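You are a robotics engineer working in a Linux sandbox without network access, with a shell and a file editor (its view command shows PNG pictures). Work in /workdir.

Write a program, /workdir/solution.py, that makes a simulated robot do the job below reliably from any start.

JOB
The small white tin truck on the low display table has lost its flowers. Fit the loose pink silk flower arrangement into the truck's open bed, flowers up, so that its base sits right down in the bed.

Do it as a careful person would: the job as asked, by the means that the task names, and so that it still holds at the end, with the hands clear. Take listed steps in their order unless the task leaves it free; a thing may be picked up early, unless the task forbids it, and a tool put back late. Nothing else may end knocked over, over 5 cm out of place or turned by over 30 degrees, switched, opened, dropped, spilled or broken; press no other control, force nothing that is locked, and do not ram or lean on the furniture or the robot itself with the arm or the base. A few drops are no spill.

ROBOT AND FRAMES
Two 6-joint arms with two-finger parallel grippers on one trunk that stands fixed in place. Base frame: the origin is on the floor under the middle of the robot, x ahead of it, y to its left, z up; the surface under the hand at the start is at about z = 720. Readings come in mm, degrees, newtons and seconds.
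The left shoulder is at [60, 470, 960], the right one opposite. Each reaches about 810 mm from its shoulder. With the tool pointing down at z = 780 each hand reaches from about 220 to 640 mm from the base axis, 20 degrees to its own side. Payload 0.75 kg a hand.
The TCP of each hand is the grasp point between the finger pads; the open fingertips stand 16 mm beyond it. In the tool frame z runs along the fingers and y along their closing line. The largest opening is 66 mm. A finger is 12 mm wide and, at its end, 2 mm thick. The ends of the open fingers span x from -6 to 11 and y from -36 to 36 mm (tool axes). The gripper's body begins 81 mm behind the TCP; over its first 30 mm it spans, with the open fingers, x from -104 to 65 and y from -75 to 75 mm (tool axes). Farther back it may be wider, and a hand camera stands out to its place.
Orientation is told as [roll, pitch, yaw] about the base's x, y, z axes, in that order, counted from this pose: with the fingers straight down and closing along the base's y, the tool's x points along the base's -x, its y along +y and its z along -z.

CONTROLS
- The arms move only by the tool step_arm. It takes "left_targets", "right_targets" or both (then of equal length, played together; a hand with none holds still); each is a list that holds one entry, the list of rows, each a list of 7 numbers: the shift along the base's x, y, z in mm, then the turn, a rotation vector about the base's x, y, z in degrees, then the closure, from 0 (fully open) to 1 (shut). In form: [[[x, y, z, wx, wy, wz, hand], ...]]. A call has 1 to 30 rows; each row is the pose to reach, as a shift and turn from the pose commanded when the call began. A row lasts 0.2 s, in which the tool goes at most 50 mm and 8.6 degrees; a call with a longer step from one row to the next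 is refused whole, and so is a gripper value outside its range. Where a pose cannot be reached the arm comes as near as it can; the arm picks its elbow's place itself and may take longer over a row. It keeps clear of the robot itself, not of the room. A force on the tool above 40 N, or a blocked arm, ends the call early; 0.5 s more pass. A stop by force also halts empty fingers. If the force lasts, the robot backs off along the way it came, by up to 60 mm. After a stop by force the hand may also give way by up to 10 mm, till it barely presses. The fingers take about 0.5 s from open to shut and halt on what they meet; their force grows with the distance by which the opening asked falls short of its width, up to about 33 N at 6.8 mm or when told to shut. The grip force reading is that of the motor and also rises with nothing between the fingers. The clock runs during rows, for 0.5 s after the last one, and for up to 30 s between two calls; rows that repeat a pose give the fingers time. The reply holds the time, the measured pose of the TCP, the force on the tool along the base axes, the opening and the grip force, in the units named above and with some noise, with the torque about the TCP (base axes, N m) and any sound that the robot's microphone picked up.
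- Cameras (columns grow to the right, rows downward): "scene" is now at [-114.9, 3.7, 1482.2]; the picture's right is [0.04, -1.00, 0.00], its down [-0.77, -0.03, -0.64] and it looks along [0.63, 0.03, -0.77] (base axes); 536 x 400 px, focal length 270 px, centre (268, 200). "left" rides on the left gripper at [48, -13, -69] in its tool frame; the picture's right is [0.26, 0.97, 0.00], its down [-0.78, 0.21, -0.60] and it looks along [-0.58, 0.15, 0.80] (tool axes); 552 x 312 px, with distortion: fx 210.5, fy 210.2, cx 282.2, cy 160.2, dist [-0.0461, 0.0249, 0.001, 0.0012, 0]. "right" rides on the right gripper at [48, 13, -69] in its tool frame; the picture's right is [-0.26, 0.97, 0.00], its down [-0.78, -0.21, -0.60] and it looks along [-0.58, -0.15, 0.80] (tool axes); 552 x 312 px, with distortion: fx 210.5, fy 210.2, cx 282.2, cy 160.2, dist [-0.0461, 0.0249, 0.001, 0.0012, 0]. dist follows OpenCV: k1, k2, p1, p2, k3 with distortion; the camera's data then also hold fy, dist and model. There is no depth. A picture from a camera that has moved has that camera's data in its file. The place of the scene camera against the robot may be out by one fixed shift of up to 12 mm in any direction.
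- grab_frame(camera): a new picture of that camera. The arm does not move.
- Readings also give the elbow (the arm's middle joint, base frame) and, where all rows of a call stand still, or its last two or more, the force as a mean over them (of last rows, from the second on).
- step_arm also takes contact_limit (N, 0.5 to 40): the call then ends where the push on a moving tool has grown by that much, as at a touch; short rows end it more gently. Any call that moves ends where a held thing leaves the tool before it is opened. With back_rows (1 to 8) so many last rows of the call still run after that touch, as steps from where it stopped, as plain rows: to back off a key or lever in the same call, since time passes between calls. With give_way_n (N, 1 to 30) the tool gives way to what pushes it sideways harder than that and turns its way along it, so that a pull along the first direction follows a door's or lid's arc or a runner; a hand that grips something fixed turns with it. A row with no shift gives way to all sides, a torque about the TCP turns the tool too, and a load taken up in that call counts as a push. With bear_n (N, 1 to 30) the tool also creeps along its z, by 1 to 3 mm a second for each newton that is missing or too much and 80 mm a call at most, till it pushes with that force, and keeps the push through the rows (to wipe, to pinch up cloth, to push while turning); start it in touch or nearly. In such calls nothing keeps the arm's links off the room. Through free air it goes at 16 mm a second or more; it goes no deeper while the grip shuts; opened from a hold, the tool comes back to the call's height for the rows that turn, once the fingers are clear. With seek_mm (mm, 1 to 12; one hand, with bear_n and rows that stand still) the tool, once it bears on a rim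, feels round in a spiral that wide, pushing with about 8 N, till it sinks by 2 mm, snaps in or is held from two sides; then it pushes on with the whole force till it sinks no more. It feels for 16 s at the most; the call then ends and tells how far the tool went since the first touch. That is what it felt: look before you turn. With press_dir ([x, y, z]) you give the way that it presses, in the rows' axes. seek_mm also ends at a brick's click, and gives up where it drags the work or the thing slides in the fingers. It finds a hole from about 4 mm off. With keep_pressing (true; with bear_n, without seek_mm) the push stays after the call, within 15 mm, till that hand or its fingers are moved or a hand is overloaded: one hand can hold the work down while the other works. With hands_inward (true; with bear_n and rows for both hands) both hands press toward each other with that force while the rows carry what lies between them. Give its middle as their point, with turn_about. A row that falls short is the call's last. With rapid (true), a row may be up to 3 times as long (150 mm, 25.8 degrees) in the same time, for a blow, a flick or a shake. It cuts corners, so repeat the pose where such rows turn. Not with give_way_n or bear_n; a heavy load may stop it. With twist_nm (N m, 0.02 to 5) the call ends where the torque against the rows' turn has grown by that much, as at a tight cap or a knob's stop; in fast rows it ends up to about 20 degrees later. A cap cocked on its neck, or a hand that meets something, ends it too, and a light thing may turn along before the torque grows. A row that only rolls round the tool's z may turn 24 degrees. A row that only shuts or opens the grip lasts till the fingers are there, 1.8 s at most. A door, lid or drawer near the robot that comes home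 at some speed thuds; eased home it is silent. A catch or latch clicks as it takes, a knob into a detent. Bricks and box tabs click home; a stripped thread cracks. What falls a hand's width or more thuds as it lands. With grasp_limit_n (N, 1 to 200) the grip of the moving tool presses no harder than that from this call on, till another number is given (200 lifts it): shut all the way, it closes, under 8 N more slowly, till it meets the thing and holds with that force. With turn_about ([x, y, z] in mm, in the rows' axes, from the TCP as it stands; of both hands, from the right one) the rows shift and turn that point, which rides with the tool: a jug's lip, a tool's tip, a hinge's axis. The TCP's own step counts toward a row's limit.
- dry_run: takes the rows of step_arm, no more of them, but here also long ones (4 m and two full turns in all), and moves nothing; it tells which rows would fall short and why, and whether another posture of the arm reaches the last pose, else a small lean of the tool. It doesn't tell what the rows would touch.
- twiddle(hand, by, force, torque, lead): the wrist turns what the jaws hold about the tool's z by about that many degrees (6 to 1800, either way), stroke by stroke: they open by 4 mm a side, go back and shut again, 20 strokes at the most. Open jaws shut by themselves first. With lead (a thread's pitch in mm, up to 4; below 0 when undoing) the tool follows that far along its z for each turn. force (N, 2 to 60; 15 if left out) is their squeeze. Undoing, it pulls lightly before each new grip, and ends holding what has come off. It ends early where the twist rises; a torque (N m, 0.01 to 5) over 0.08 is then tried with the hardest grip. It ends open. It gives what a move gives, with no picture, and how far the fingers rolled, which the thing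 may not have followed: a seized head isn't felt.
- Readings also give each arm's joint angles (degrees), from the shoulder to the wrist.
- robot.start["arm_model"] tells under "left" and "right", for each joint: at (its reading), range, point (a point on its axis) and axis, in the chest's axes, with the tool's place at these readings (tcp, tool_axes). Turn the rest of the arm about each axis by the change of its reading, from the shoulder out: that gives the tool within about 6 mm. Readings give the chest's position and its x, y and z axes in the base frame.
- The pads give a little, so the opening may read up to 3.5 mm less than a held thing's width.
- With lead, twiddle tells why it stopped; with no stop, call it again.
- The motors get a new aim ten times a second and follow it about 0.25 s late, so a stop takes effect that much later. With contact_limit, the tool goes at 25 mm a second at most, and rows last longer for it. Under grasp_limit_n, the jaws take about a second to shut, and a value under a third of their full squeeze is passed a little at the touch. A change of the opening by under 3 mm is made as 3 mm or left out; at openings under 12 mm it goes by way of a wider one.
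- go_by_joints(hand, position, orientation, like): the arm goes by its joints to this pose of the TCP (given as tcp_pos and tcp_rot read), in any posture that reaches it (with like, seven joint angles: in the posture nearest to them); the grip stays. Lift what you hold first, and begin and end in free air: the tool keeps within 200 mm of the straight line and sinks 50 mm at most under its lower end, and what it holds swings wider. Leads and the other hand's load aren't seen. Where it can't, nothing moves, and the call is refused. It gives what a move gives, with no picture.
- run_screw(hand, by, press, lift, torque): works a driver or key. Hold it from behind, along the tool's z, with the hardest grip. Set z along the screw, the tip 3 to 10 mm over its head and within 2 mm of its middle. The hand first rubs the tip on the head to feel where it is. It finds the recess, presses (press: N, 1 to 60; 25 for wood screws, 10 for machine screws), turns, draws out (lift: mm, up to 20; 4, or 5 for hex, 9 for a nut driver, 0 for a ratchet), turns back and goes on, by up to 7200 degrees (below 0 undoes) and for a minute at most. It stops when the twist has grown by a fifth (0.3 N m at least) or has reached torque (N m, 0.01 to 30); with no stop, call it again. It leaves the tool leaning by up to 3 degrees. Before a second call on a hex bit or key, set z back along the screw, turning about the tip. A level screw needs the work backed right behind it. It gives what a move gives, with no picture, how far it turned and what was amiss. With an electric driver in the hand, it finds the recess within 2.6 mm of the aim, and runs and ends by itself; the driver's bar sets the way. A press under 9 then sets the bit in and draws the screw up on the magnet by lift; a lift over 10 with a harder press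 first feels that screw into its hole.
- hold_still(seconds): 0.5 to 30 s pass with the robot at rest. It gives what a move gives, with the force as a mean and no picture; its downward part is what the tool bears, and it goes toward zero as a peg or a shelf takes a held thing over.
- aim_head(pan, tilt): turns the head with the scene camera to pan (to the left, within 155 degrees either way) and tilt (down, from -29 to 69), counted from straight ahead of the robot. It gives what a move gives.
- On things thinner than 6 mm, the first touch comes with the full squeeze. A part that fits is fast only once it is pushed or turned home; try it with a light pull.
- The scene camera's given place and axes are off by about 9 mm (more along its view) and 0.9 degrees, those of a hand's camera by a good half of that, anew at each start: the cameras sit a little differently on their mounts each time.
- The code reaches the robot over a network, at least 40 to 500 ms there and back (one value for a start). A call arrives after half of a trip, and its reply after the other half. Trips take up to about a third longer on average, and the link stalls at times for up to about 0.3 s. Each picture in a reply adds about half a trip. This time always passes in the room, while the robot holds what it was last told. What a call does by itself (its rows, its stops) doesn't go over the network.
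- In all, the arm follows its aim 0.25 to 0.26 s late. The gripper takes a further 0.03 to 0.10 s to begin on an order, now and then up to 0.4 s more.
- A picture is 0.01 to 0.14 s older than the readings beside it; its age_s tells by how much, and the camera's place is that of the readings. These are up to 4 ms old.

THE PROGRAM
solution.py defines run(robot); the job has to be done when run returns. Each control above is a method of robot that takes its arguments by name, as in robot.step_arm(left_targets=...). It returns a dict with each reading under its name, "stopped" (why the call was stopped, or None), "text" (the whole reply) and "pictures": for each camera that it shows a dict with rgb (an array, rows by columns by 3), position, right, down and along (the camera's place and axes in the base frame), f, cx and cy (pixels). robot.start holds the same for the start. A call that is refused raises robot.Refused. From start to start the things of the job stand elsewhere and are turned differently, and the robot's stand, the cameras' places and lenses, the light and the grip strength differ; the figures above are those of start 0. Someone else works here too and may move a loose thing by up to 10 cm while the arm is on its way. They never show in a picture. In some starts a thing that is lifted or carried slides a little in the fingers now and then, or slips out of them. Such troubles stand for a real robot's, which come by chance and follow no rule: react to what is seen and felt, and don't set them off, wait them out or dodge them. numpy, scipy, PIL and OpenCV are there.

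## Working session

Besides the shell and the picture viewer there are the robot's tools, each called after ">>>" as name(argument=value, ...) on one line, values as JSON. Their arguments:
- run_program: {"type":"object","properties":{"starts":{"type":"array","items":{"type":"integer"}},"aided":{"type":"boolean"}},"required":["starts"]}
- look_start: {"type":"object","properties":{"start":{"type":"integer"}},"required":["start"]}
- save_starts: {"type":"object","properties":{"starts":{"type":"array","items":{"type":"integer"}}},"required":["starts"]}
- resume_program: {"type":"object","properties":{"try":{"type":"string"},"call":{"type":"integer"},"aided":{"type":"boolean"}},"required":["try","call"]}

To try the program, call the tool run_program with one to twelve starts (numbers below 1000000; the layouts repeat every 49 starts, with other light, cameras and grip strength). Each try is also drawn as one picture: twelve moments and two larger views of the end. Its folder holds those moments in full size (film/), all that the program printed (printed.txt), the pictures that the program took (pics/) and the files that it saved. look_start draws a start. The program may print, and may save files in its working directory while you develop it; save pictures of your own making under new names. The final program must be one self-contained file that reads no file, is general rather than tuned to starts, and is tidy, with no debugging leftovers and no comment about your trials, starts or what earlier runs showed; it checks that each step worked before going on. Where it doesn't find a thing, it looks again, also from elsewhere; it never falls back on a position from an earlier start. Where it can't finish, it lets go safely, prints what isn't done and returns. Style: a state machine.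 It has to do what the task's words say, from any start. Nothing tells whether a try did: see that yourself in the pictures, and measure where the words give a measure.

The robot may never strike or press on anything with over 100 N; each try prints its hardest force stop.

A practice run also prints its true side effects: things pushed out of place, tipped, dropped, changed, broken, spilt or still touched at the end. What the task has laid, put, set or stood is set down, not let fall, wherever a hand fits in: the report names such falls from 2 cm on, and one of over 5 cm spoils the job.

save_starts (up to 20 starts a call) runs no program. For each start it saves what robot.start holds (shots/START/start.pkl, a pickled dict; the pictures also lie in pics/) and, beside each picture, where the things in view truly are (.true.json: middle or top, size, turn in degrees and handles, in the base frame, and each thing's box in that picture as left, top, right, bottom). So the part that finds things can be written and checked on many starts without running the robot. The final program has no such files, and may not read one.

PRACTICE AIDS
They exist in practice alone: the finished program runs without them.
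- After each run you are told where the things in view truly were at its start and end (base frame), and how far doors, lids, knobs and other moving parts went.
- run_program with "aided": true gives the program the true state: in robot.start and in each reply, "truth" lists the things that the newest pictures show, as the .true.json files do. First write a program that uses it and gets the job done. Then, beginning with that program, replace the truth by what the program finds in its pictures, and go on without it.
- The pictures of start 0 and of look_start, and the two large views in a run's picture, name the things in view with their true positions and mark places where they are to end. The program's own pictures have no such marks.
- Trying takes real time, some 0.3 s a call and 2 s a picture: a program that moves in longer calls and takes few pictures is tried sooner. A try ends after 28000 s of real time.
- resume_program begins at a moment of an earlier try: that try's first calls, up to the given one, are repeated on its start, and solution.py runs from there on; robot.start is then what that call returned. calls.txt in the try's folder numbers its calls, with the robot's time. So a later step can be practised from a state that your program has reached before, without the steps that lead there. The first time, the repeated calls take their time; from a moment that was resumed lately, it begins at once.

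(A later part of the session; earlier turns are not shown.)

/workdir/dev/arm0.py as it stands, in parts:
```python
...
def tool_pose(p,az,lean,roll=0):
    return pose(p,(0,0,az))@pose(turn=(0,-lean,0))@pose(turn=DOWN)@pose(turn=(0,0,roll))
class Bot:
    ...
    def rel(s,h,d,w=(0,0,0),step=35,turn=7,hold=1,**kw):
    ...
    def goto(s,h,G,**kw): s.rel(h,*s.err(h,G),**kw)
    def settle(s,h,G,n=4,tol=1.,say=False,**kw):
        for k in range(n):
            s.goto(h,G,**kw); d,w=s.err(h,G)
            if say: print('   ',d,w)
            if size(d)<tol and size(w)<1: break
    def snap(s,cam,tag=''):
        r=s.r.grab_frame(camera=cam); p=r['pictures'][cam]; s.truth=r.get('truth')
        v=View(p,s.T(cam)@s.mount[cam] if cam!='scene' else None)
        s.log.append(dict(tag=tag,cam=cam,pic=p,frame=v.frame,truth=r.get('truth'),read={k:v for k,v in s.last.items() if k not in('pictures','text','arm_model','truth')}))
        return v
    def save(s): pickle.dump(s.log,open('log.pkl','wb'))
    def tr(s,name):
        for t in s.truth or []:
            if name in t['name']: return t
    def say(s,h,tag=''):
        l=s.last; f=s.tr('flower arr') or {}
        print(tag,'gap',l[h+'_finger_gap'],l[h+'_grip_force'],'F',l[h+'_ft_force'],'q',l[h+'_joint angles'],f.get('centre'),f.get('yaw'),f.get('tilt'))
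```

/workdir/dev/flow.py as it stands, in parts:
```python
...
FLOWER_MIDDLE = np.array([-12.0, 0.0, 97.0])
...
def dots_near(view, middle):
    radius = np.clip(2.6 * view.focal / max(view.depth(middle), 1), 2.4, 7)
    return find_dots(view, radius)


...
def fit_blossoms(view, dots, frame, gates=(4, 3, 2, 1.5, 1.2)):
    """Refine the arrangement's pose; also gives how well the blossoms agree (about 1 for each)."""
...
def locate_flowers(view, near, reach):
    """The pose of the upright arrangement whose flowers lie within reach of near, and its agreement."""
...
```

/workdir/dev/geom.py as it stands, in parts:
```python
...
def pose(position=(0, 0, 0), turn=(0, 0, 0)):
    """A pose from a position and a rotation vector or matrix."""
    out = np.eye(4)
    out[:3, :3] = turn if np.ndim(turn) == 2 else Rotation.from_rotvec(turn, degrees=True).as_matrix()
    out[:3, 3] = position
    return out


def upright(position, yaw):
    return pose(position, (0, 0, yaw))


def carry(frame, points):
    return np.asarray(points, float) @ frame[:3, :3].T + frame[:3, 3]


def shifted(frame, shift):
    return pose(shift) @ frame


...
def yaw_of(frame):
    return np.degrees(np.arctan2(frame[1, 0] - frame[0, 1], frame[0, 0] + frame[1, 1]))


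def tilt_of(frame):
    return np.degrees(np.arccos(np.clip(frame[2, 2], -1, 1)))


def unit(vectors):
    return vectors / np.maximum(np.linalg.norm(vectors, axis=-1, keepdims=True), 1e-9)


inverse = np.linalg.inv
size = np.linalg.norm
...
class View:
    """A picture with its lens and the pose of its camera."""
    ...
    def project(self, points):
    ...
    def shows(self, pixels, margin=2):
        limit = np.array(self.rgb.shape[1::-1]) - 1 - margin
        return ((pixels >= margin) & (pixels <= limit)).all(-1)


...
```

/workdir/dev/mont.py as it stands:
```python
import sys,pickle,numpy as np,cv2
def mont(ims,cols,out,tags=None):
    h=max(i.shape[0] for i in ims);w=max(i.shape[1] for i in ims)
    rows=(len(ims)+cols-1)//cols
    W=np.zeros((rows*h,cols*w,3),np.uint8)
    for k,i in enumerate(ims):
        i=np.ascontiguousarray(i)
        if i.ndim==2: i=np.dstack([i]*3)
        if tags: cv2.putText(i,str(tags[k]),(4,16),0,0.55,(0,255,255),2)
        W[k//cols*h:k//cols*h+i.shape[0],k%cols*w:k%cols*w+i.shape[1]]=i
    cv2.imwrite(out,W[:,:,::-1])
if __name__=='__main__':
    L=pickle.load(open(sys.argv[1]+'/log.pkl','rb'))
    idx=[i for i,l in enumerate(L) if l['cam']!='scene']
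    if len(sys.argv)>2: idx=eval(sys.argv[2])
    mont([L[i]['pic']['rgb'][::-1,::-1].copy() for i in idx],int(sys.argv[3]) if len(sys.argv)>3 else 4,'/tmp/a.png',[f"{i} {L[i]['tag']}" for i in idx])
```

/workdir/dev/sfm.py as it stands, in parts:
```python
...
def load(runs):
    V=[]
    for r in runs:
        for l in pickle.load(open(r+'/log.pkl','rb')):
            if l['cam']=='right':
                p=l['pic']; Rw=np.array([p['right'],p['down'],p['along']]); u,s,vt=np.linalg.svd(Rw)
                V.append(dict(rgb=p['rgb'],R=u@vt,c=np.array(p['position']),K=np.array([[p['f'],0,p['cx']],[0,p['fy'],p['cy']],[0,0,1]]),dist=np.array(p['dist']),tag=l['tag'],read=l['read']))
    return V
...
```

View /tmp/a.png

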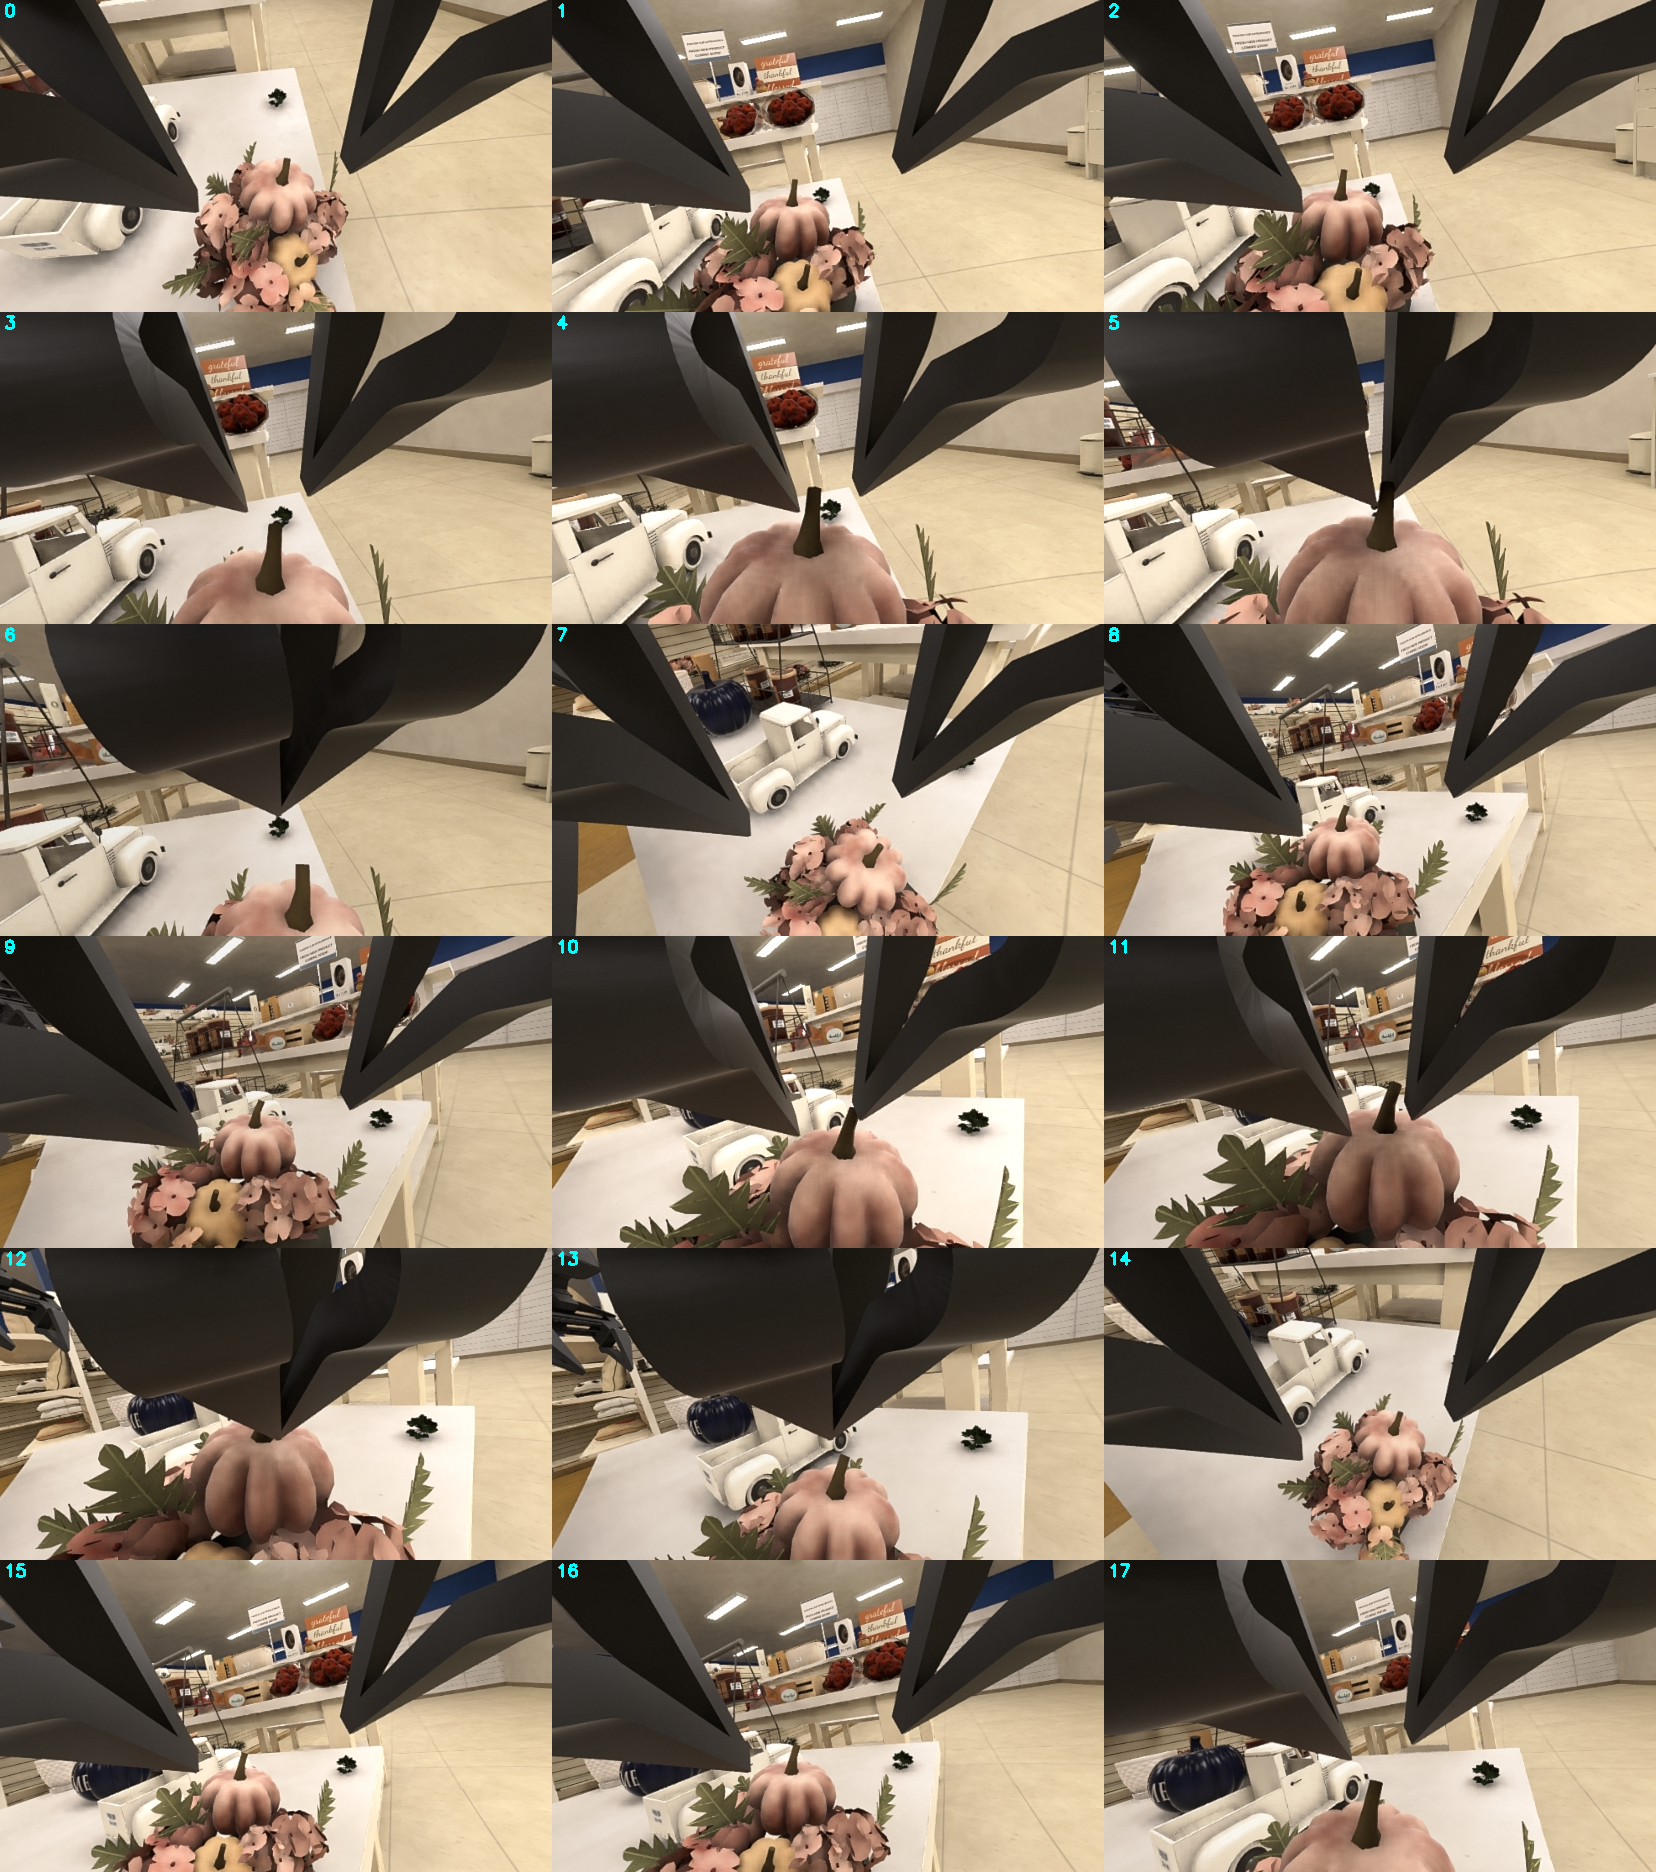

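```bash
cd /workdir; cat dev/common.py; sed -n 1,22p dev/dots2.py; python3 - <<'E'
import json,pickle
for t in json.load(open('shots/4/pics/000_right.true.json'))['things']: print(t)
c=pickle.load(open('dev/cloud.pkl','rb')); print(type(c),[getattr(x,'shape',None) for x in c])
E
```

```text
import sys,pickle,numpy as np,cv2
sys.path.insert(0,'/workdir/dev')
from scipy.spatial.transform import Rotation as Rot
from scipy.optimize import least_squares
from scipy.ndimage import map_coordinates,gaussian_filter
from mont import mont
np.set_printoptions(precision=2,suppress=True,linewidth=200)
def Rz(a): return Rot.from_euler('z',a,degrees=True).as_matrix()
def proj(v,R,c,X):
    Y=(np.atleast_2d(X)-c)@R.T; x=Y[:,0]/Y[:,2]; y=Y[:,1]/Y[:,2]; k1,k2,p1,p2,k3=v['dist']; r2=x*x+y*y; f=1+k1*r2+k2*r2*r2
    K=v['K']
    return np.c_[(x*f+2*p1*x*y+p2*(r2+2*x*x))*K[0,0]+K[0,2],(y*f+p1*(r2+2*y*y)+2*p2*x*y)*K[1,1]+K[1,2]]
from common import *
from geom import *
V,M,mask=pickle.load(open('dev/match.pkl','rb'))
Rs,cs,X,ci,pi,n=pickle.load(open('dev/ba_obj.pkl','rb'))
def mkview(i):
    K=V[i]['K']; return View(dict(rgb=V[i]['rgb'],f=K[0,0],fy=K[1,1],cx=K[0,2],cy=K[1,2],dist=V[i]['dist']),pose(cs[i],Rs[i].T))
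def find_dots(view, radius):
    green = blur(view.rgb[..., 1], max(0.5, 0.22 * radius))
    dip = blur(green, 0.5 * radius) - green
    tint = blur(view.rgb, 0.3 * radius)
    peaks = (dip == cv2.dilate(dip, np.ones((3, 3)))) & (dip > 0.02 * green) & (tint[..., 0] > 1.2 * tint[..., 1])
    rows, cols = np.nonzero(peaks[1:-1, 1:-1])
    pixels = np.c_[cols, rows] + 1.0
    for axis, step in enumerate(np.eye(2)):
        before, here, after = (sample(dip, pixels.round() + k * step) for k in (-1, 0, 1))
        pixels[:, axis] += np.clip(0.5 * (before - after) / (before - 2 * here + after - 1e-6), -0.49, 0.49)
    angles = np.arange(16) * np.pi / 8
    ring = sample(green, pixels[:, None] + radius * np.c_[np.cos(angles), np.sin(angles)])
    centre = sample(green, pixels)
    rise = ring.min(1) - centre
    keep = (rise > 0.06 * (centre + 15)) & (rise > 0.35 * (np.median(ring, 1) - centre))
    return pixels[keep]
{'name': 'small silk flower arrangement', 'centre': [412.0, -213.0, 793.0], 'size': [183.0, 140.0, 146.0], 'yaw': -19.0, 'tilt': 0, 'foot_top_z': [720.0, 866.0], 'box': [294, -2, 432, 83]}
{'name': 'third top-shelf truck bed', 'top': [467.0, 50.0, 751.0], 'size': [113.0, 79.0], 'yaw': 0.0}
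{'name': 'third top-shelf truck rear wheels', 'centre': [458.0, 50.0, 747.0], 'moves': 'turns', 'axis': [0.0, 1.0, 0.0], 'pivot': [458.0, 50.0, 747.0], 'now': 0.0, 'shut_open': [0.0, 360.0], 'box': [487, -4, 507, 3]}
{'name': 'small tin truck', 'centre': [555.0, 50.0, 804.0], 'size': [296.0, 127.0, 122.0], 'yaw': 0.0, 'tilt': 0, 'foot_top_z': [743.0, 866.0], 'box': [474, -12, 586, 118]}
{'name': 'boxwood sprig', 'centre': [747.0, -227.0, 740.0], 'size': [48.0, 45.0, 39.0], 'yaw': 0.0, 'tilt': 0, 'foot_top_z': [720.0, 759.0], 'box': [352, 169, 373, 190]}
<class 'tuple'> [(981454, 3), (981454, 3), (981454, 3)]
```

```bash
cd /workdir; cat > dev/views.py <<'E'
from common import *
from geom import *
V,M,mask=pickle.load(open('dev/match.pkl','rb'))
Rs,cs,X,ci,pi,n=pickle.load(open('dev/ba_obj.pkl','rb'))
def mkview(i):
    K=V[i]['K']; return View(dict(rgb=V[i]['rgb'],f=K[0,0],fy=K[1,1],cx=K[0,2],cy=K[1,2],dist=V[i]['dist']),pose(cs[i],Rs[i].T))
def virtual(v,centre,half,px,up=(0,0,1)):
    z=unit(centre-v.eye); x=np.cross(z,up); x=unit(x); y=np.cross(z,x)
    g=np.linspace(-half,half,px); P=centre+g[None,:,None]*x+g[:,None,None]*y
    m=v.project(P).astype(np.float32)
    return cv2.remap(v.rgb,m[...,0],m[...,1],cv2.INTER_CUBIC).clip(0,255).astype(np.uint8)
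E
cat > /tmp/t.py <<'E'
import sys; sys.path.insert(0,'dev')
from views import *
c=np.array([14,-4,112.]); L=[]
for i in range(93):
    v=mkview(i); d=v.eye-c
    if v.shows(v.project(c),25): L.append((size(d),i,np.degrees(np.arctan2(d[1],d[0])),np.degrees(np.arcsin(d[2]/size(d)))))
L.sort(); print(len(L)); print([(int(a),b,int(c_),int(d)) for a,b,c_,d in L])
sel=L[:60:2][:24]
mont([virtual(mkview(i),c,50,260) for _,i,_,_ in sel],6,'/tmp/a.png',[f'{i} d{d:.0f} a{a:.0f} e{e:.0f}' for d,i,a,e in sel])
E
python3 /tmp/t.py
```

```text
93
[(153, 20, -3, 66), (154, 18, -35, 66), (154, 1, 75, 65), (155, 17, -52, 66), (155, 19, -19, 66), (155, 21, 13, 66), (156, 2, 92, 64), (156, 22, 30, 66), (156, 16, -66, 65), (157, 23, -55, 81), (158, 3, 107, 64), (160, 13, -112, 64), (161, 14, -99, 64), (161, 37, 107, 80), (161, 12, -126, 64), (162, 0, 63, 65), (162, 24, -80, 80), (162, 26, -107, 79), (162, 15, -83, 66), (163, 11, -141, 64), (163, 29, -150, 78), (163, 28, -134, 78), (164, 4, 121, 64), (164, 27, -120, 79), (164, 10, -154, 63), (165, 30, -159, 78), (165, 5, 135, 64), (165, 9, -169, 64), (165, 8, 178, 63), (165, 31, -171, 78), (166, 7, 163, 63), (166, 6, 150, 64), (166, 47, 86, 35), (167, 32, 175, 79), (167, 33, 162, 79), (168, 36, 118, 80), (168, 45, -28, 82), (168, 34, 148, 80), (169, 35, 135, 80), (170, 43, 7, 81), (170, 44, -8, 82), (171, 42, 29, 82), (171, 38, 94, 81), (171, 64, -22, 40), (172, 39, 78, 81), (172, 66, 9, 40), (172, 41, 47, 82), (173, 40, 60, 81), (173, 25, -98, 79), (173, 65, -6, 41), (173, 63, -37, 40), (174, 67, 25, 41), (174, 68, 40, 40), (174, 61, -68, 41), (174, 62, -52, 40), (175, 60, -83, 41), (178, 59, -99, 40), (179, 48, 100, 40), (180, 46, 70, 42), (180, 91, 94, 62), (181, 57, -128, 40), (181, 49, 115, 40), (183, 50, 131, 40), (183, 85, -93, 65),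 (184, 69, -18, 10), (184, 51, 145, 40), (184, 56, -142, 39), (185, 55, -157, 39), (185, 58, -114, 40), (185, 52, 159, 39), (185, 54, -171, 40), (186, 53, 174, 39), (188, 70, -34, 11), (190, 84, -35, 33), (190, 71, -48, 14), (191, 82, -81, 33), (191, 72, -64, 14), (191, 83, -51, 65), (192, 73, -79, 14), (195, 81, -95, 65), (195, 75, -109, 13), (195, 74, -94, 14), (197, 86, -82, 34), (197, 76, -124, 13), (197, 80, -127, 31), (198, 88, -170, 30), (199, 90, 146, 32), (199, 78, -169, 29), (202, 79, -140, 65), (203, 89, 140, 64), (203, 87, 179, 65), (204, 77, 179, 65), (205, 92, 101, 35)]
```

View /tmp/a.png

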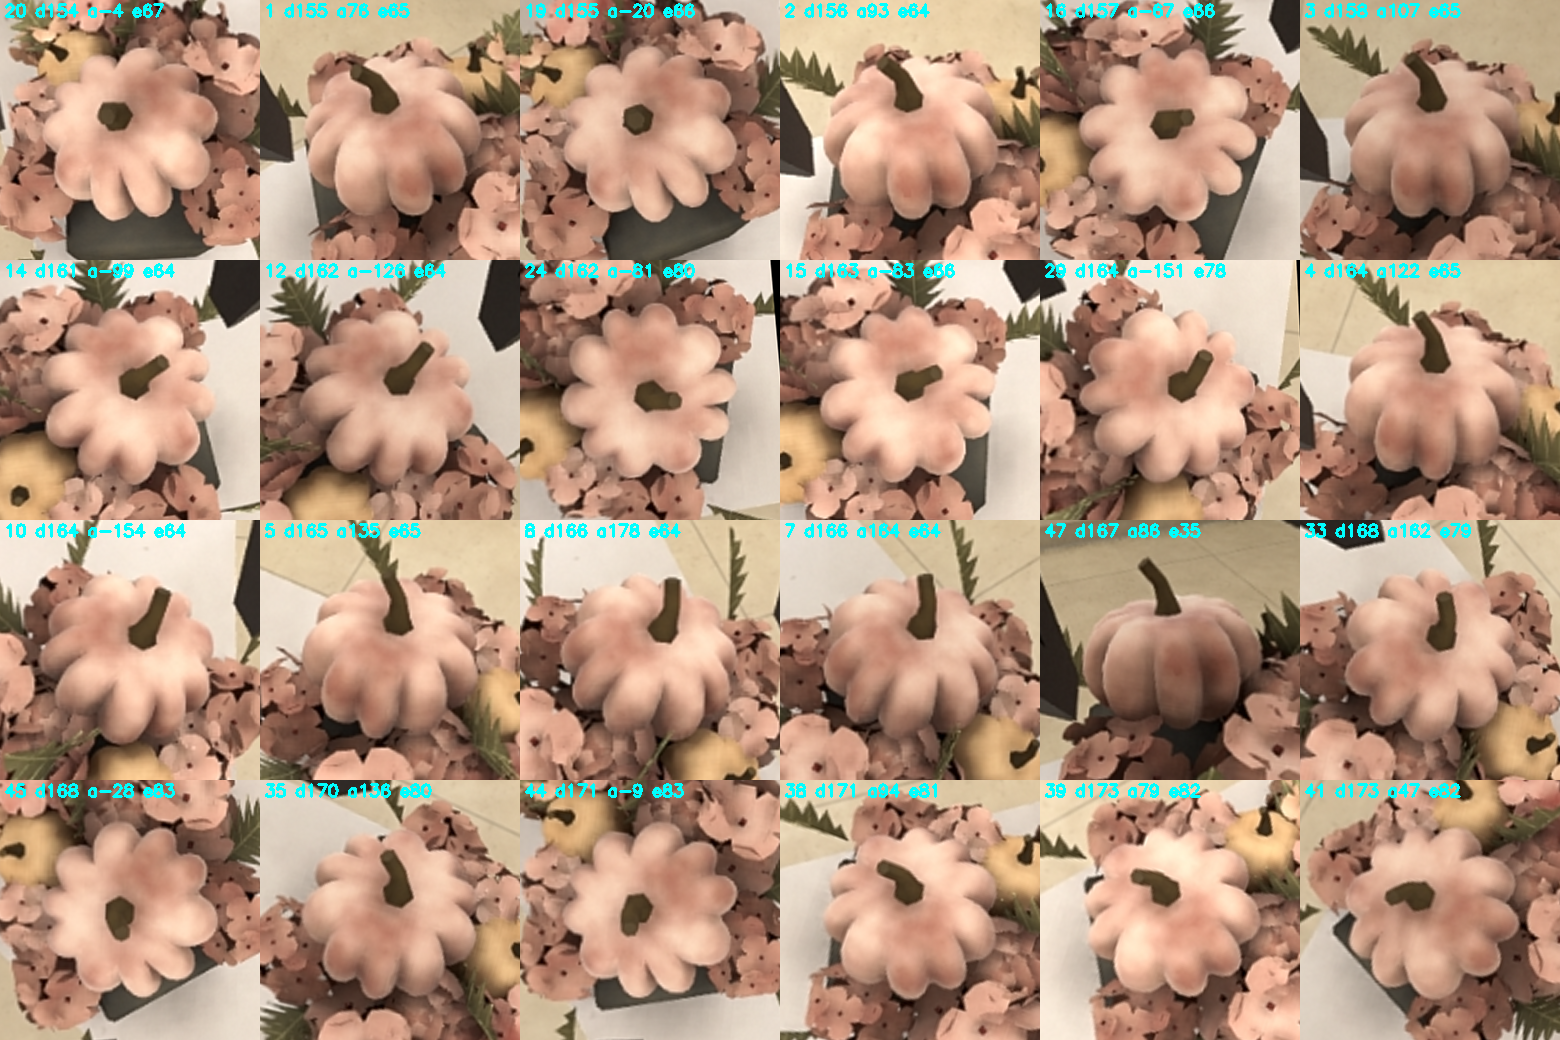

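```bash
cd /workdir; cat > /tmp/t.py <<'E'
import sys; sys.path.insert(0,'dev')
from views import *
c=np.array([14,-4,107.]); ax=unit(np.array([1.5,-4.5,20]))
fr=pose(c,Rot.align_vectors([ax],[[0,0,1]])[0].as_matrix())
ims=[];tags=[]
L=sorted([(-(unit(mkview(i).eye-c)@ax),i) for i in range(93)])
for a,i in L[:2]:
    v=mkview(i); g=np.linspace(-45,45,720); P=carry(fr,np.dstack([*np.meshgrid(g,-g),np.zeros((720,720))]))
    m=v.project(P).astype(np.float32); im=cv2.remap(v.rgb,m[...,0],m[...,1],cv2.INTER_CUBIC).clip(0,255).astype(np.uint8)
    for r in (30,35): cv2.circle(im,(360,360),r*8,(0,255,0),1)
    for k in range(0,360,30): cv2.putText(im,str(k),(int(345+330*np.cos(np.radians(k))),int(365-330*np.sin(np.radians(k)))),0,.5,(0,0,255),2)
    ims.append(im); tags.append(f'{i} {np.degrees(np.arccos(-a)):.0f}')
for i in (69,71,73,76):
    ims.append(virtual(mkview(i),np.array([14,-4,115.]),45,360))
top=np.hstack(ims[:2]); bot=np.hstack(ims[2:]); cv2.imwrite('/tmp/a.png',np.vstack([top,bot])[...,::-1]); print(tags)
E
python3 /tmp/t.py
```

```text
['24 4', '23 6']
```

View /tmp/a.png

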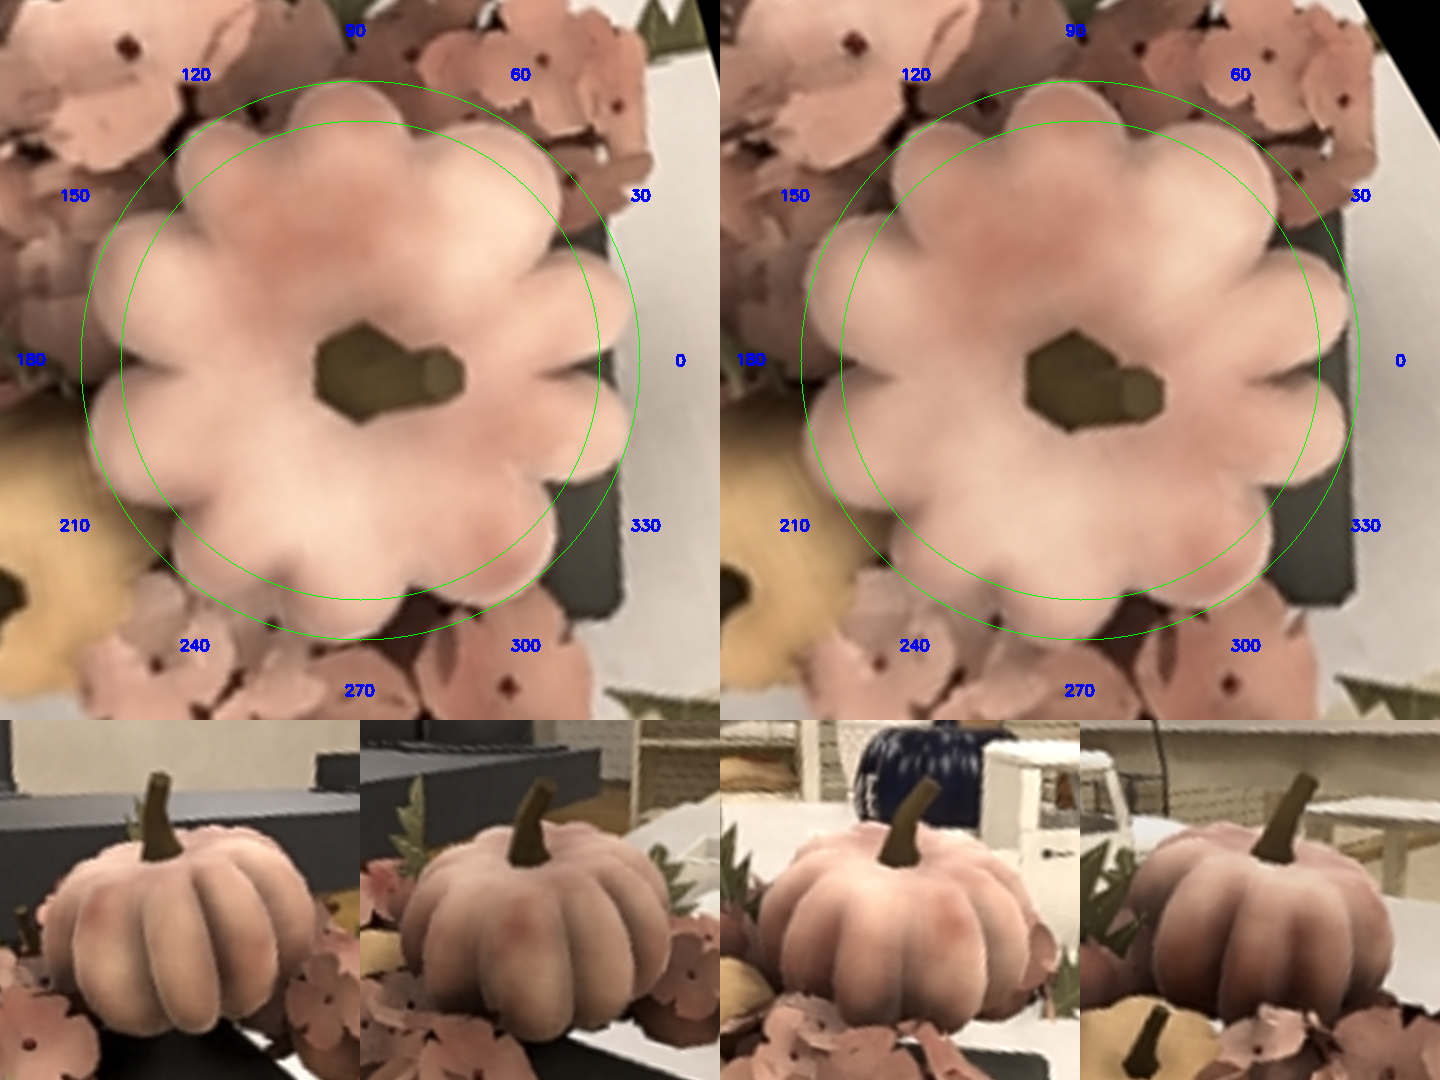

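```bash
cd /workdir; cat >> dev/arm0.py <<'E'
def track(b,h,F,full=False,say=True):
    v=b.snap(h); s=0
    if not full: F2,s=fit_blossoms(v,dots_near(v,carry(F,FLOWER_MIDDLE)),F,(8,6,4,3,2,1.5))
    if s<5:
        F3,s3=locate_flowers(v,carry(F,FLOWER_MIDDLE),110)
        if s3>s+1: F2,s=F3,s3
    if s<4: print('nofit',s); return F
    if say: print('fit',round(s,1),F2[:3,3],round(yaw_of(F2),1),round(tilt_of(F2),1))
    return F2
def aim(b,h,target,az,elev,dist,row=75):
    m=b.mount[h]; ray=m[:3,:3]@unit(np.array([0,(row-160)/210,1.]))
    best=least_squares(lambda x:tool_pose([0,0,0],*x)[:3,:3]@ray-tool_pose([0,0,0],az,90-elev)[:3,2],[az,90-elev-15]).x
    T=tool_pose([0,0,0],*best); T[:3,3]=np.array(target)-dist*T[:3,:3]@ray-T[:3,:3]@m[:3,3]; return T
def level(F,about):
    C=Rotation.align_vectors([[0,0,1]],[F[:3,2]])[0].as_matrix()
    return pose(about,C)@pose(-about)@F
def goal(F,L,G): return pose((L@G)[:3,3],(F@G)[:3,:3])
E
cat > dev/e6.py <<'E'
def run(robot):
    b=Bot(robot); h='right'
    f=b.tr('flower arr'); F=upright([*f['centre'][:2],720],f['yaw'])
    def near(F,G,up):
        b.goto(h,aim(b,h,carry(F,FLOWER_MIDDLE),yaw_of(F)+az,70,200,80)); F=track(b,h,F,True); L=level(F,b.T(h)[:3,3])
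        for u in up:
            b.settle(h,goal(F,L,shifted(G,[0,0,u])),n=2); F=track(b,h,F); L=level(F,b.T(h)[:3,3])
        return F,L
    for az in (90,):
        G=tool_pose([13.7,-4.5,107],az,0)@pose([-5,0,-4])
        F,L=near(F,G,(70,45))
        b.settle(h,goal(F,L,shifted(G,[0,0,28])),n=3,step=8); b.snap(h); b.say(h,'above')
        for k in range(4):
            b.rel(h,(0,0,-7),step=2,contact_limit=10); b.snap(h); b.say(h,str((inverse(L)@b.T(h))[:3,3]))
            if b.last['stopped']: break
        b.grip[h]=1; b.rel(h,(0,0,0),hold=4); b.say(h,'closed'); b.snap(h)
        T=b.T(h); b.rel(h,(0,0,30),step=8); b.snap(h); b.say(h,'lift')
        b.settle(h,T,n=1,step=8); b.grip[h]=0; b.rel(h,(0,0,0),hold=4); b.rel(h,(0,0,70),step=10); b.say(h,'end')
    for az in (58,0):
        G=tool_pose([18,-10,130],az,0)@pose([-5.8,0,-12.2])
        F,L=near(F,G,(50,30))
        for u in (12,9,6,3,0,-2):
            b.grip[h]=.6; b.settle(h,goal(F,L,shifted(G,[0,0,u])),n=3,step=8,tol=.7)
            b.grip[h]=1; b.rel(h,(0,0,0),hold=4); b.snap(h,f'{az} {u}'); b.say(h,f'{az} {u} {(inverse(L)@b.T(h)@pose([5.8,0,12.2]))[:3,3]}')
            if u>-2: b.grip[h]=.6; b.rel(h,(0,0,0),hold=3)
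        T=b.T(h); b.rel(h,(0,0,40),step=8); b.snap(h); b.say(h,'lift')
        for d in ((0,60,0),(0,-60,0),(50,0,0),(-50,0,0)): b.rel(h,d,step=30)
        b.snap(h); b.say(h,'shaken')
        b.settle(h,T,n=1,step=8); b.grip[h]=0.5; b.rel(h,(0,0,0),hold=4); b.rel(h,(0,0,70),step=10); b.grip[h]=0; b.say(h,'end')
    b.save()
E
cat dev/geom.py dev/flow.py dev/fing.py dev/arm0.py dev/e6.py > solution.py
```

```text
(no output)
```

>>> run_program(starts=[4], aided=true)

```text
start 4: the program ran to its end; ended at 155 s after 124 calls; force stops 0; side effects: none; picture: runs/012_start4/film.png
truly, at the start (base frame, mm): small silk flower arrangement middle [412.0, -213.0, 793.0], turned -19.0 degrees; third top-shelf truck bed top [467.0, 50.0, 751.0], turned 0.0 degrees; third top-shelf truck rear wheels middle [458.0, 50.0, 747.0], turned to 0.0 degrees (shut 0.0, open 360.0); small tin truck middle [555.0, 50.0, 804.0], turned 0.0 degrees; boxwood sprig middle [747.0, -227.0, 740.0], turned 0.0 degrees
truly, at the end (base frame, mm): small silk flower arrangement middle [480.0, -200.0, 793.0], turned 13.0 degrees; third top-shelf truck bed top [467.0, 50.0, 751.0], turned 0.0 degrees; third top-shelf truck rear wheels middle [458.0, 50.0, 747.0], turned to 0.0 degrees (shut 0.0, open 360.0); small tin truck middle [555.0, 50.0, 804.0], turned 0.0 degrees; boxwood sprig middle [747.0, -227.0, 740.0], turned 0.0 degrees
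truly, parts that move: third top-shelf truck rear wheels turns from 0 (shut) to 360 (open) degrees: 0 at the start, 0 to 0 on the way, 0 at the end; third top-shelf truck front wheels turns from 0 (shut) to 360 (open) degrees: 0 at the start, 0 to 0 on the way, 0 at the end
.4  726.3] -24.9 3.6
58 12 [ 18.6 -11.1 140.7] gap 7.0 27.9 F [2.2, 2.4, 3.1] q [34.8, 24.9, 0.0, 90.3, -3.5, 65.4, 3.1] [421.0, -207.0, 793.0] -30.0 0
58 9 [ 18.9 -10.4 138.9] gap 8.3 28.2 F [-4.1, -3.9, 1.8] q [35.1, 24.9, 0.0, 90.6, -4.0, 64.8, 3.9] [421.0, -208.0, 793.0] -29.0 0
58 6 [ 17.8 -10.9 134.7] gap 10.9 28.3 F [1.7, 0.5, 4.1] q [35.0, 25.4, 0.0, 90.8, -3.7, 64.5, 3.5] [422.0, -209.0, 793.0] -28.0 0
58 3 [ 19.2 -10.5 133.3] gap 11.8 28.1 F [-0.9, -1.5, 6.0] q [35.0, 25.6, 0.0, 90.7, -4.1, 64.2, 3.9] [423.0, -210.0, 793.0] -28.0 0
58 0 [ 17.6 -10.7 129.6] gap 13.1 27.8 F [-6.7, -4.0, 2.2] q [35.0, 25.7, 0.0, 91.2, -3.7, 63.6, 3.7] [422.0, -211.0, 793.0] -28.0 0
58 -2 [ 18.2  -9.8 128.7] gap 13.4 28.0 F [-4.3, -3.1, 6.5] q [35.1, 25.8, 0.0, 91.2, -3.9, 63.2, 3.9] [423.0, -210.0, 793.0] -28.0 0
lift gap 9.0 27.7 F [-1.3, -0.9, -9.3] q [35.0, 25.1, 0.0, 88.6, -3.7, 69.4, 3.5] [428.0, -225.0, 808.0] -6.0 15
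shaken gap 9.0 28.2 F [17.4, 10.6, -1.7] q [34.8, 25.3, 0.0, 87.7, -3.8, 69.9, 3.2] [433.0, -225.0, 811.0] -4.0 17
end gap 32.6 0.0 F [-1.8, -2.4, -9.1] q [35.2, 21.1, 0.0, 85.2, -3.9, 74.3, 3.4] [429.0, -217.0, 793.0] 0.0 0
fit 13.4 [ 434.9 -222.5  729.6] 5.4 3.8
fit 6.8 [ 433.2 -227.3  725.9] 5.7 4.2
fit 5.0 [ 431.  -225.8  725.5] 5.9 4.0
0 12 [ 17.7 -11.8 138.8] gap 6.7 28.0 F [-7.8, -6.0, 1.7] q [34.0, 25.7, 0.0, 89.5, -4.4, 64.5, 30.1] [429.0, -218.0, 793.0] 1.0 0
0 9 [ 20.9 -10.9 138. ] gap 7.0 27.4 F [-6.6, -5.5, 2.7] q [34.0, 25.8, 0.0, 89.4, -4.6, 63.7, 30.0] [429.0, -217.0, 794.0] 1.0 0
0 6 [ 18.2 -10.8 135.5] gap 8.0 27.7 F [6.3, 3.9, 7.0] q [34.0, 25.8, 0.0, 89.9, -4.2, 63.4, 30.1] [429.0, -217.0, 793.0] 1.0 0
0 3 [ 19.  -10.5 132.3] gap 9.6 28.2 F [-5.3, -3.6, 3.1] q [34.0, 26.2, 0.0, 89.9, -4.4, 63.0, 30.0] [429.0, -218.0, 793.0] 1.0 0
0 0 [ 19.  -10.8 129.6] gap 10.6 28.6 F [2.1, 1.8, 5.1] q [34.0, 26.5, 0.0, 90.1, -4.4, 62.7, 30.2] [429.0, -219.0, 793.0] 1.0 0
0 -2 [ 19.  -10.3 128.5] gap 10.9 28.1 F [1.6, -0.7, 9.7] q [34.0, 26.5, 0.0, 90.3, -4.3, 62.4, 29.9] [429.0, -219.0, 793.0] 2.0 0
lift gap 10.6 28.1 F [-0.4, -0.8, -10.4] q [34.3, 26.0, 0.0, 87.8, -4.3, 68.3, 29.7] [421.0, -226.0, 808.0] 4.0 4
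STOP stopped in row 3 (right hand): the held thing left the tool; the commanded pose is now the measured one
shaken gap 0.0 21.4 F [16.8, 10.3, -0.7] q [34.0, 25.1, 0.0, 87.6, -4.4, 68.4, 29.4] [480.0, -201.0, 793.0] 14.0 0
end gap 33.0 0.0 F [-1.5, -1.1, -8.9] q [34.1, 21.9, 0.0, 84.4, -4.1, 73.2, 29.2] [480.0, -200.0, 793.0] 13.0 0
```

```bash
cd /workdir; head -16 runs/012_start4/printed.txt; python3 dev/mont.py runs/012_start4 "[3,4,5,6,7,8,9,13,15,17,18,19,20,29,30]" 3 && echo ok
```

```text
fit 12.2 [ 419.  -223.3  726. ] -14.0 4.2
fit 8.7 [ 418.3 -221.6  726.3] -13.7 4.2
fit 7.8 [ 416.1 -219.3  726. ] -13.5 3.5
above gap 65.9 0.0 F [2.0, 3.4, 5.9] q [36.7, 24.5, 0.0, 94.2, -4.2, 61.1, -37.8] [412.0, -213.0, 793.0] -19.0 0
[ 14.2   0.8 132.7] gap 65.9 0.1 F [4.0, 3.8, 6.2] q [36.7, 25.0, 0.0, 94.6, -4.2, 59.9, -37.8] [411.0, -213.0, 793.0] -19.0 0
STOP stopped in row 5 (right hand): the force on the tool changed by as much as was asked; the commanded pose now lies on the row's line, as far along as the tool got
[ 14.7   1.  129.5] gap 65.9 0.1 F [4.1, 2.1, 3.1] q [36.6, 25.3, 0.0, 94.8, -4.2, 59.3, -38.0] [410.0, -213.0, 793.0] -20.0 0
closed gap 28.5 28.6 F [-2.6, -1.7, 9.3] q [36.6, 24.2, 0.0, 94.5, -3.9, 59.5, -38.0] [422.0, -213.0, 794.0] -22.0 1
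lift gap 10.2 27.8 F [-3.4, -1.8, -6.4] q [36.6, 23.9, 0.0, 92.9, -3.7, 64.0, -38.4] [416.0, -215.0, 799.0] -29.0 7
end gap 65.6 0.1 F [-1.5, -2.1, -9.4] q [36.6, 19.6, 0.0, 88.0, -4.0, 70.8, -38.5] [423.0, -210.0, 793.0] -30.0 0
fit 12.2 [ 429.  -218.2  727.5] -24.9 4.3
fit 8.3 [ 427.3 -219.   726. ] -24.9 4.6
fit 5.5 [ 424.2 -217.4  726.3] -24.9 3.6
58 12 [ 18.6 -11.1 140.7] gap 7.0 27.9 F [2.2, 2.4, 3.1] q [34.8, 24.9, 0.0, 90.3, -3.5, 65.4, 3.1] [421.0, -207.0, 793.0] -30.0 0
58 9 [ 18.9 -10.4 138.9] gap 8.3 28.2 F [-4.1, -3.9, 1.8] q [35.1, 24.9, 0.0, 90.6, -4.0, 64.8, 3.9] [421.0, -208.0, 793.0] -29.0 0
58 6 [ 17.8 -10.9 134.7] gap 10.9 28.3 F [1.7, 0.5, 4.1] q [35.0, 25.4, 0.0, 90.8, -3.7, 64.5, 3.5] [422.0, -209.0, 793.0] -28.0 0Traceback (most recent call last):
  File "/workdir/dev/mont.py", line 16, in <module>
    mont([L[i]['pic']['rgb'][::-1,::-1].copy() for i in idx],int(sys.argv[3]) if len(sys.argv)>3 else 4,'/tmp/a.png',[f"{i} {L[i]['tag']}" for i in idx])
          ~^^^
IndexError: list index out of range
```

```bash
cd /workdir; python3 dev/mont.py runs/012_start4 "[3,4,5,6,7,11,13,15,16,17,18,27]" 3 && echo ok
```

```text
ok
```

View /tmp/a.png

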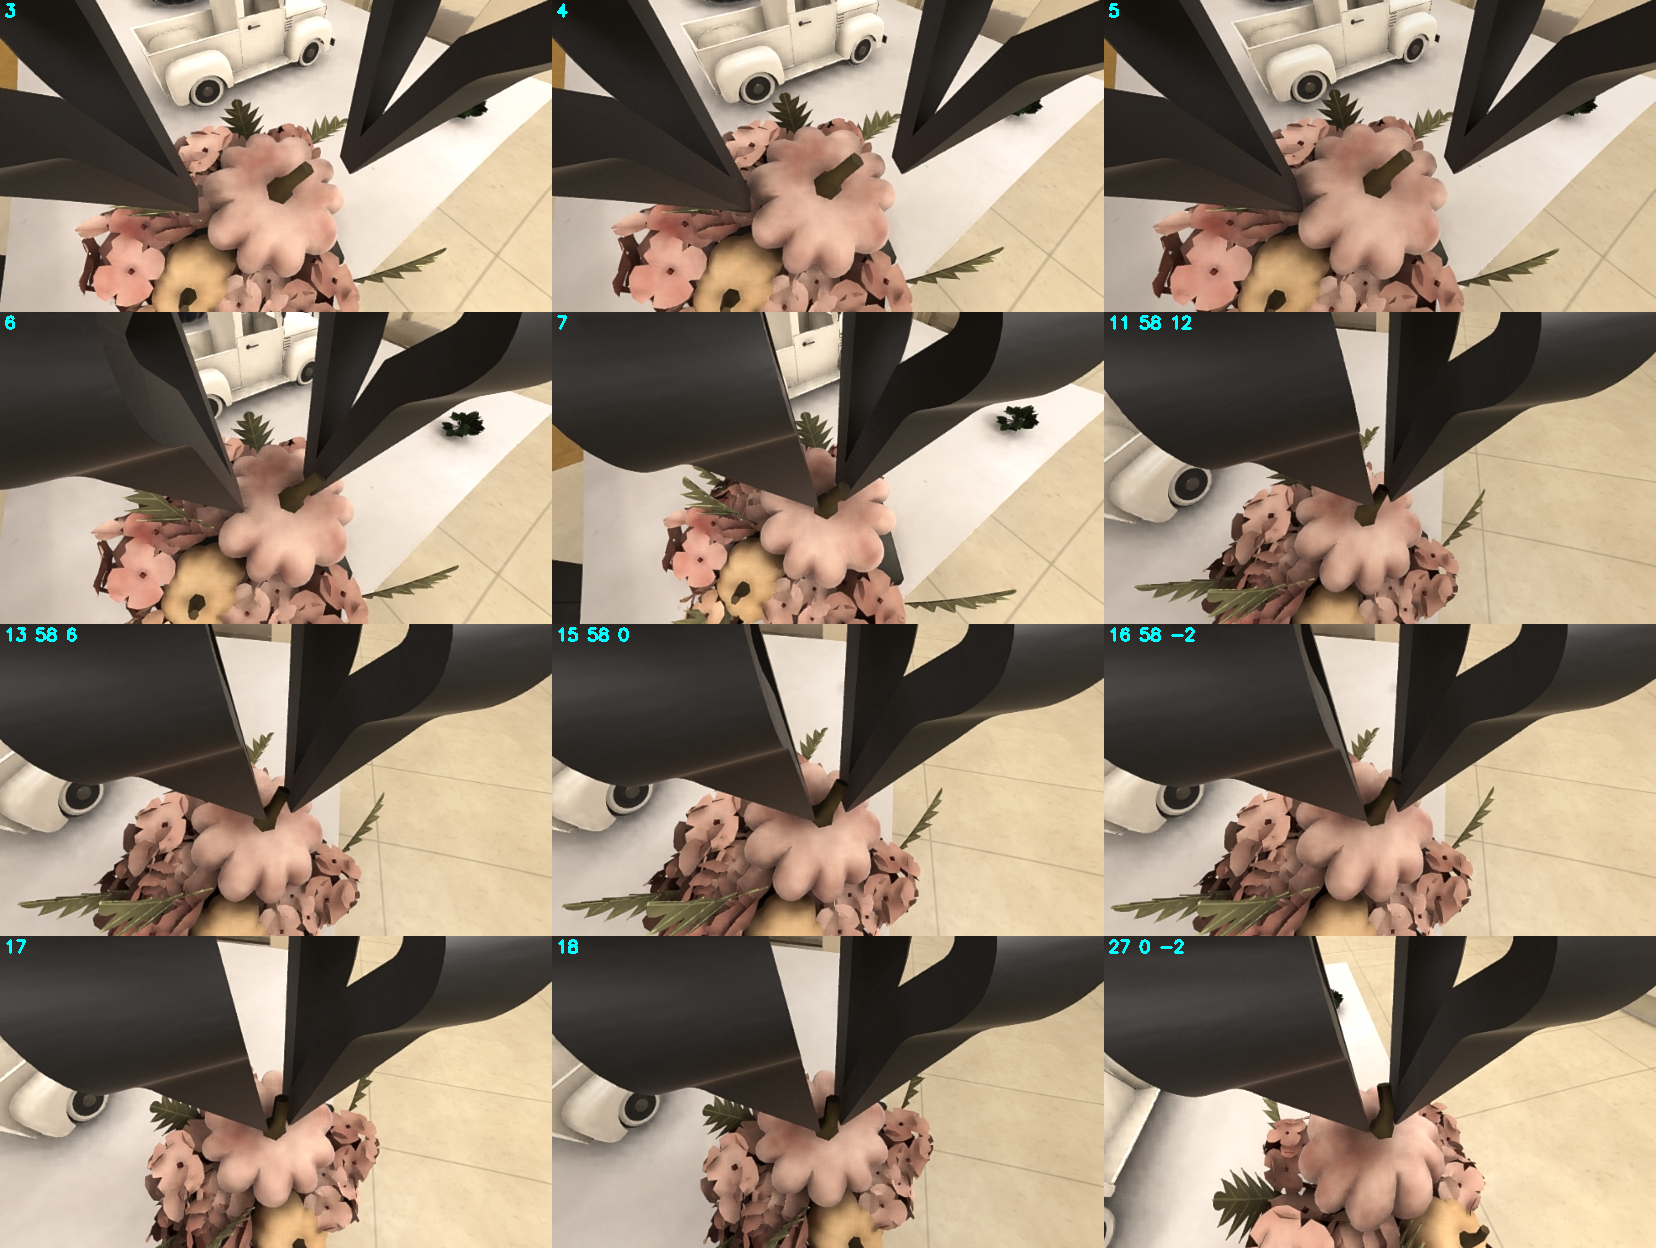

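```bash
cd /workdir; ls runs/011_start4; cat > /tmp/t.py <<'E'
import sys; sys.path.insert(0,'dev')
from views import *
P,C,N=pickle.load(open('dev/cloud.pkl','rb'))
if np.abs(C).max()<2: C,N=N,C
k=(np.abs(P[:,0])<100)&(np.abs(P[:,1])<80)&(P[:,2]>10)&(P[:,2]<150); P=P[k];C=C[k]
s=4; o=np.argsort(P[:,2]); P=P[o];C=C[o]
im=np.full((160*s,200*s,3),255,np.uint8); H=np.zeros((160*s,200*s),np.float32)
u=((P[:,0]+100)*s).astype(int); v=((80-P[:,1])*s).astype(int)
for du in (0,1):
  for dv in (0,1):
    im[(v+dv).clip(0,160*s-1),(u+du).clip(0,200*s-1)]=C; np.maximum.at(H,((v+dv).clip(0,160*s-1),(u+du).clip(0,200*s-1)),P[:,2])
H=cv2.medianBlur(H,5)
hc=cv2.applyColorMap(((H-50)*255/90).clip(0,255).astype(np.uint8),cv2.COLORMAP_TURBO)[...,::-1].copy()
for I in (im,hc):
    for x in range(-80,81,20): cv2.line(I,((x+100)*s,0),((x+100)*s,8),(0,0,255),1); cv2.putText(I,str(x),((x+100)*s-10,22),0,.45,(0,160,255),1)
    for y in range(-60,61,20): cv2.putText(I,str(y),(2,(80-y)*s+4),0,.45,(0,160,255),1)
for x in range(-80,61,10):
    for y in range(-60,61,10):
        h=H[(80-y)*s,(x+100)*s]
        if h>0: cv2.putText(hc,str(int(h)),((x+100)*s-10,(80-y)*s+4),0,.38,(0,0,0),1)
bot=np.hstack([virtual(mkview(i),np.array([-5,0,75.]),95,533) for i in (73,88,92)]); bot=np.pad(bot,((0,0),(0,1),(0,0)))
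cv2.imwrite('/tmp/a.png',np.vstack([np.hstack([im,hc]),bot])[...,::-1])
E
python3 /tmp/t.py
```

```text
calls.txt
film
film.png
log.pkl
pics
printed.txt
solution.py
```

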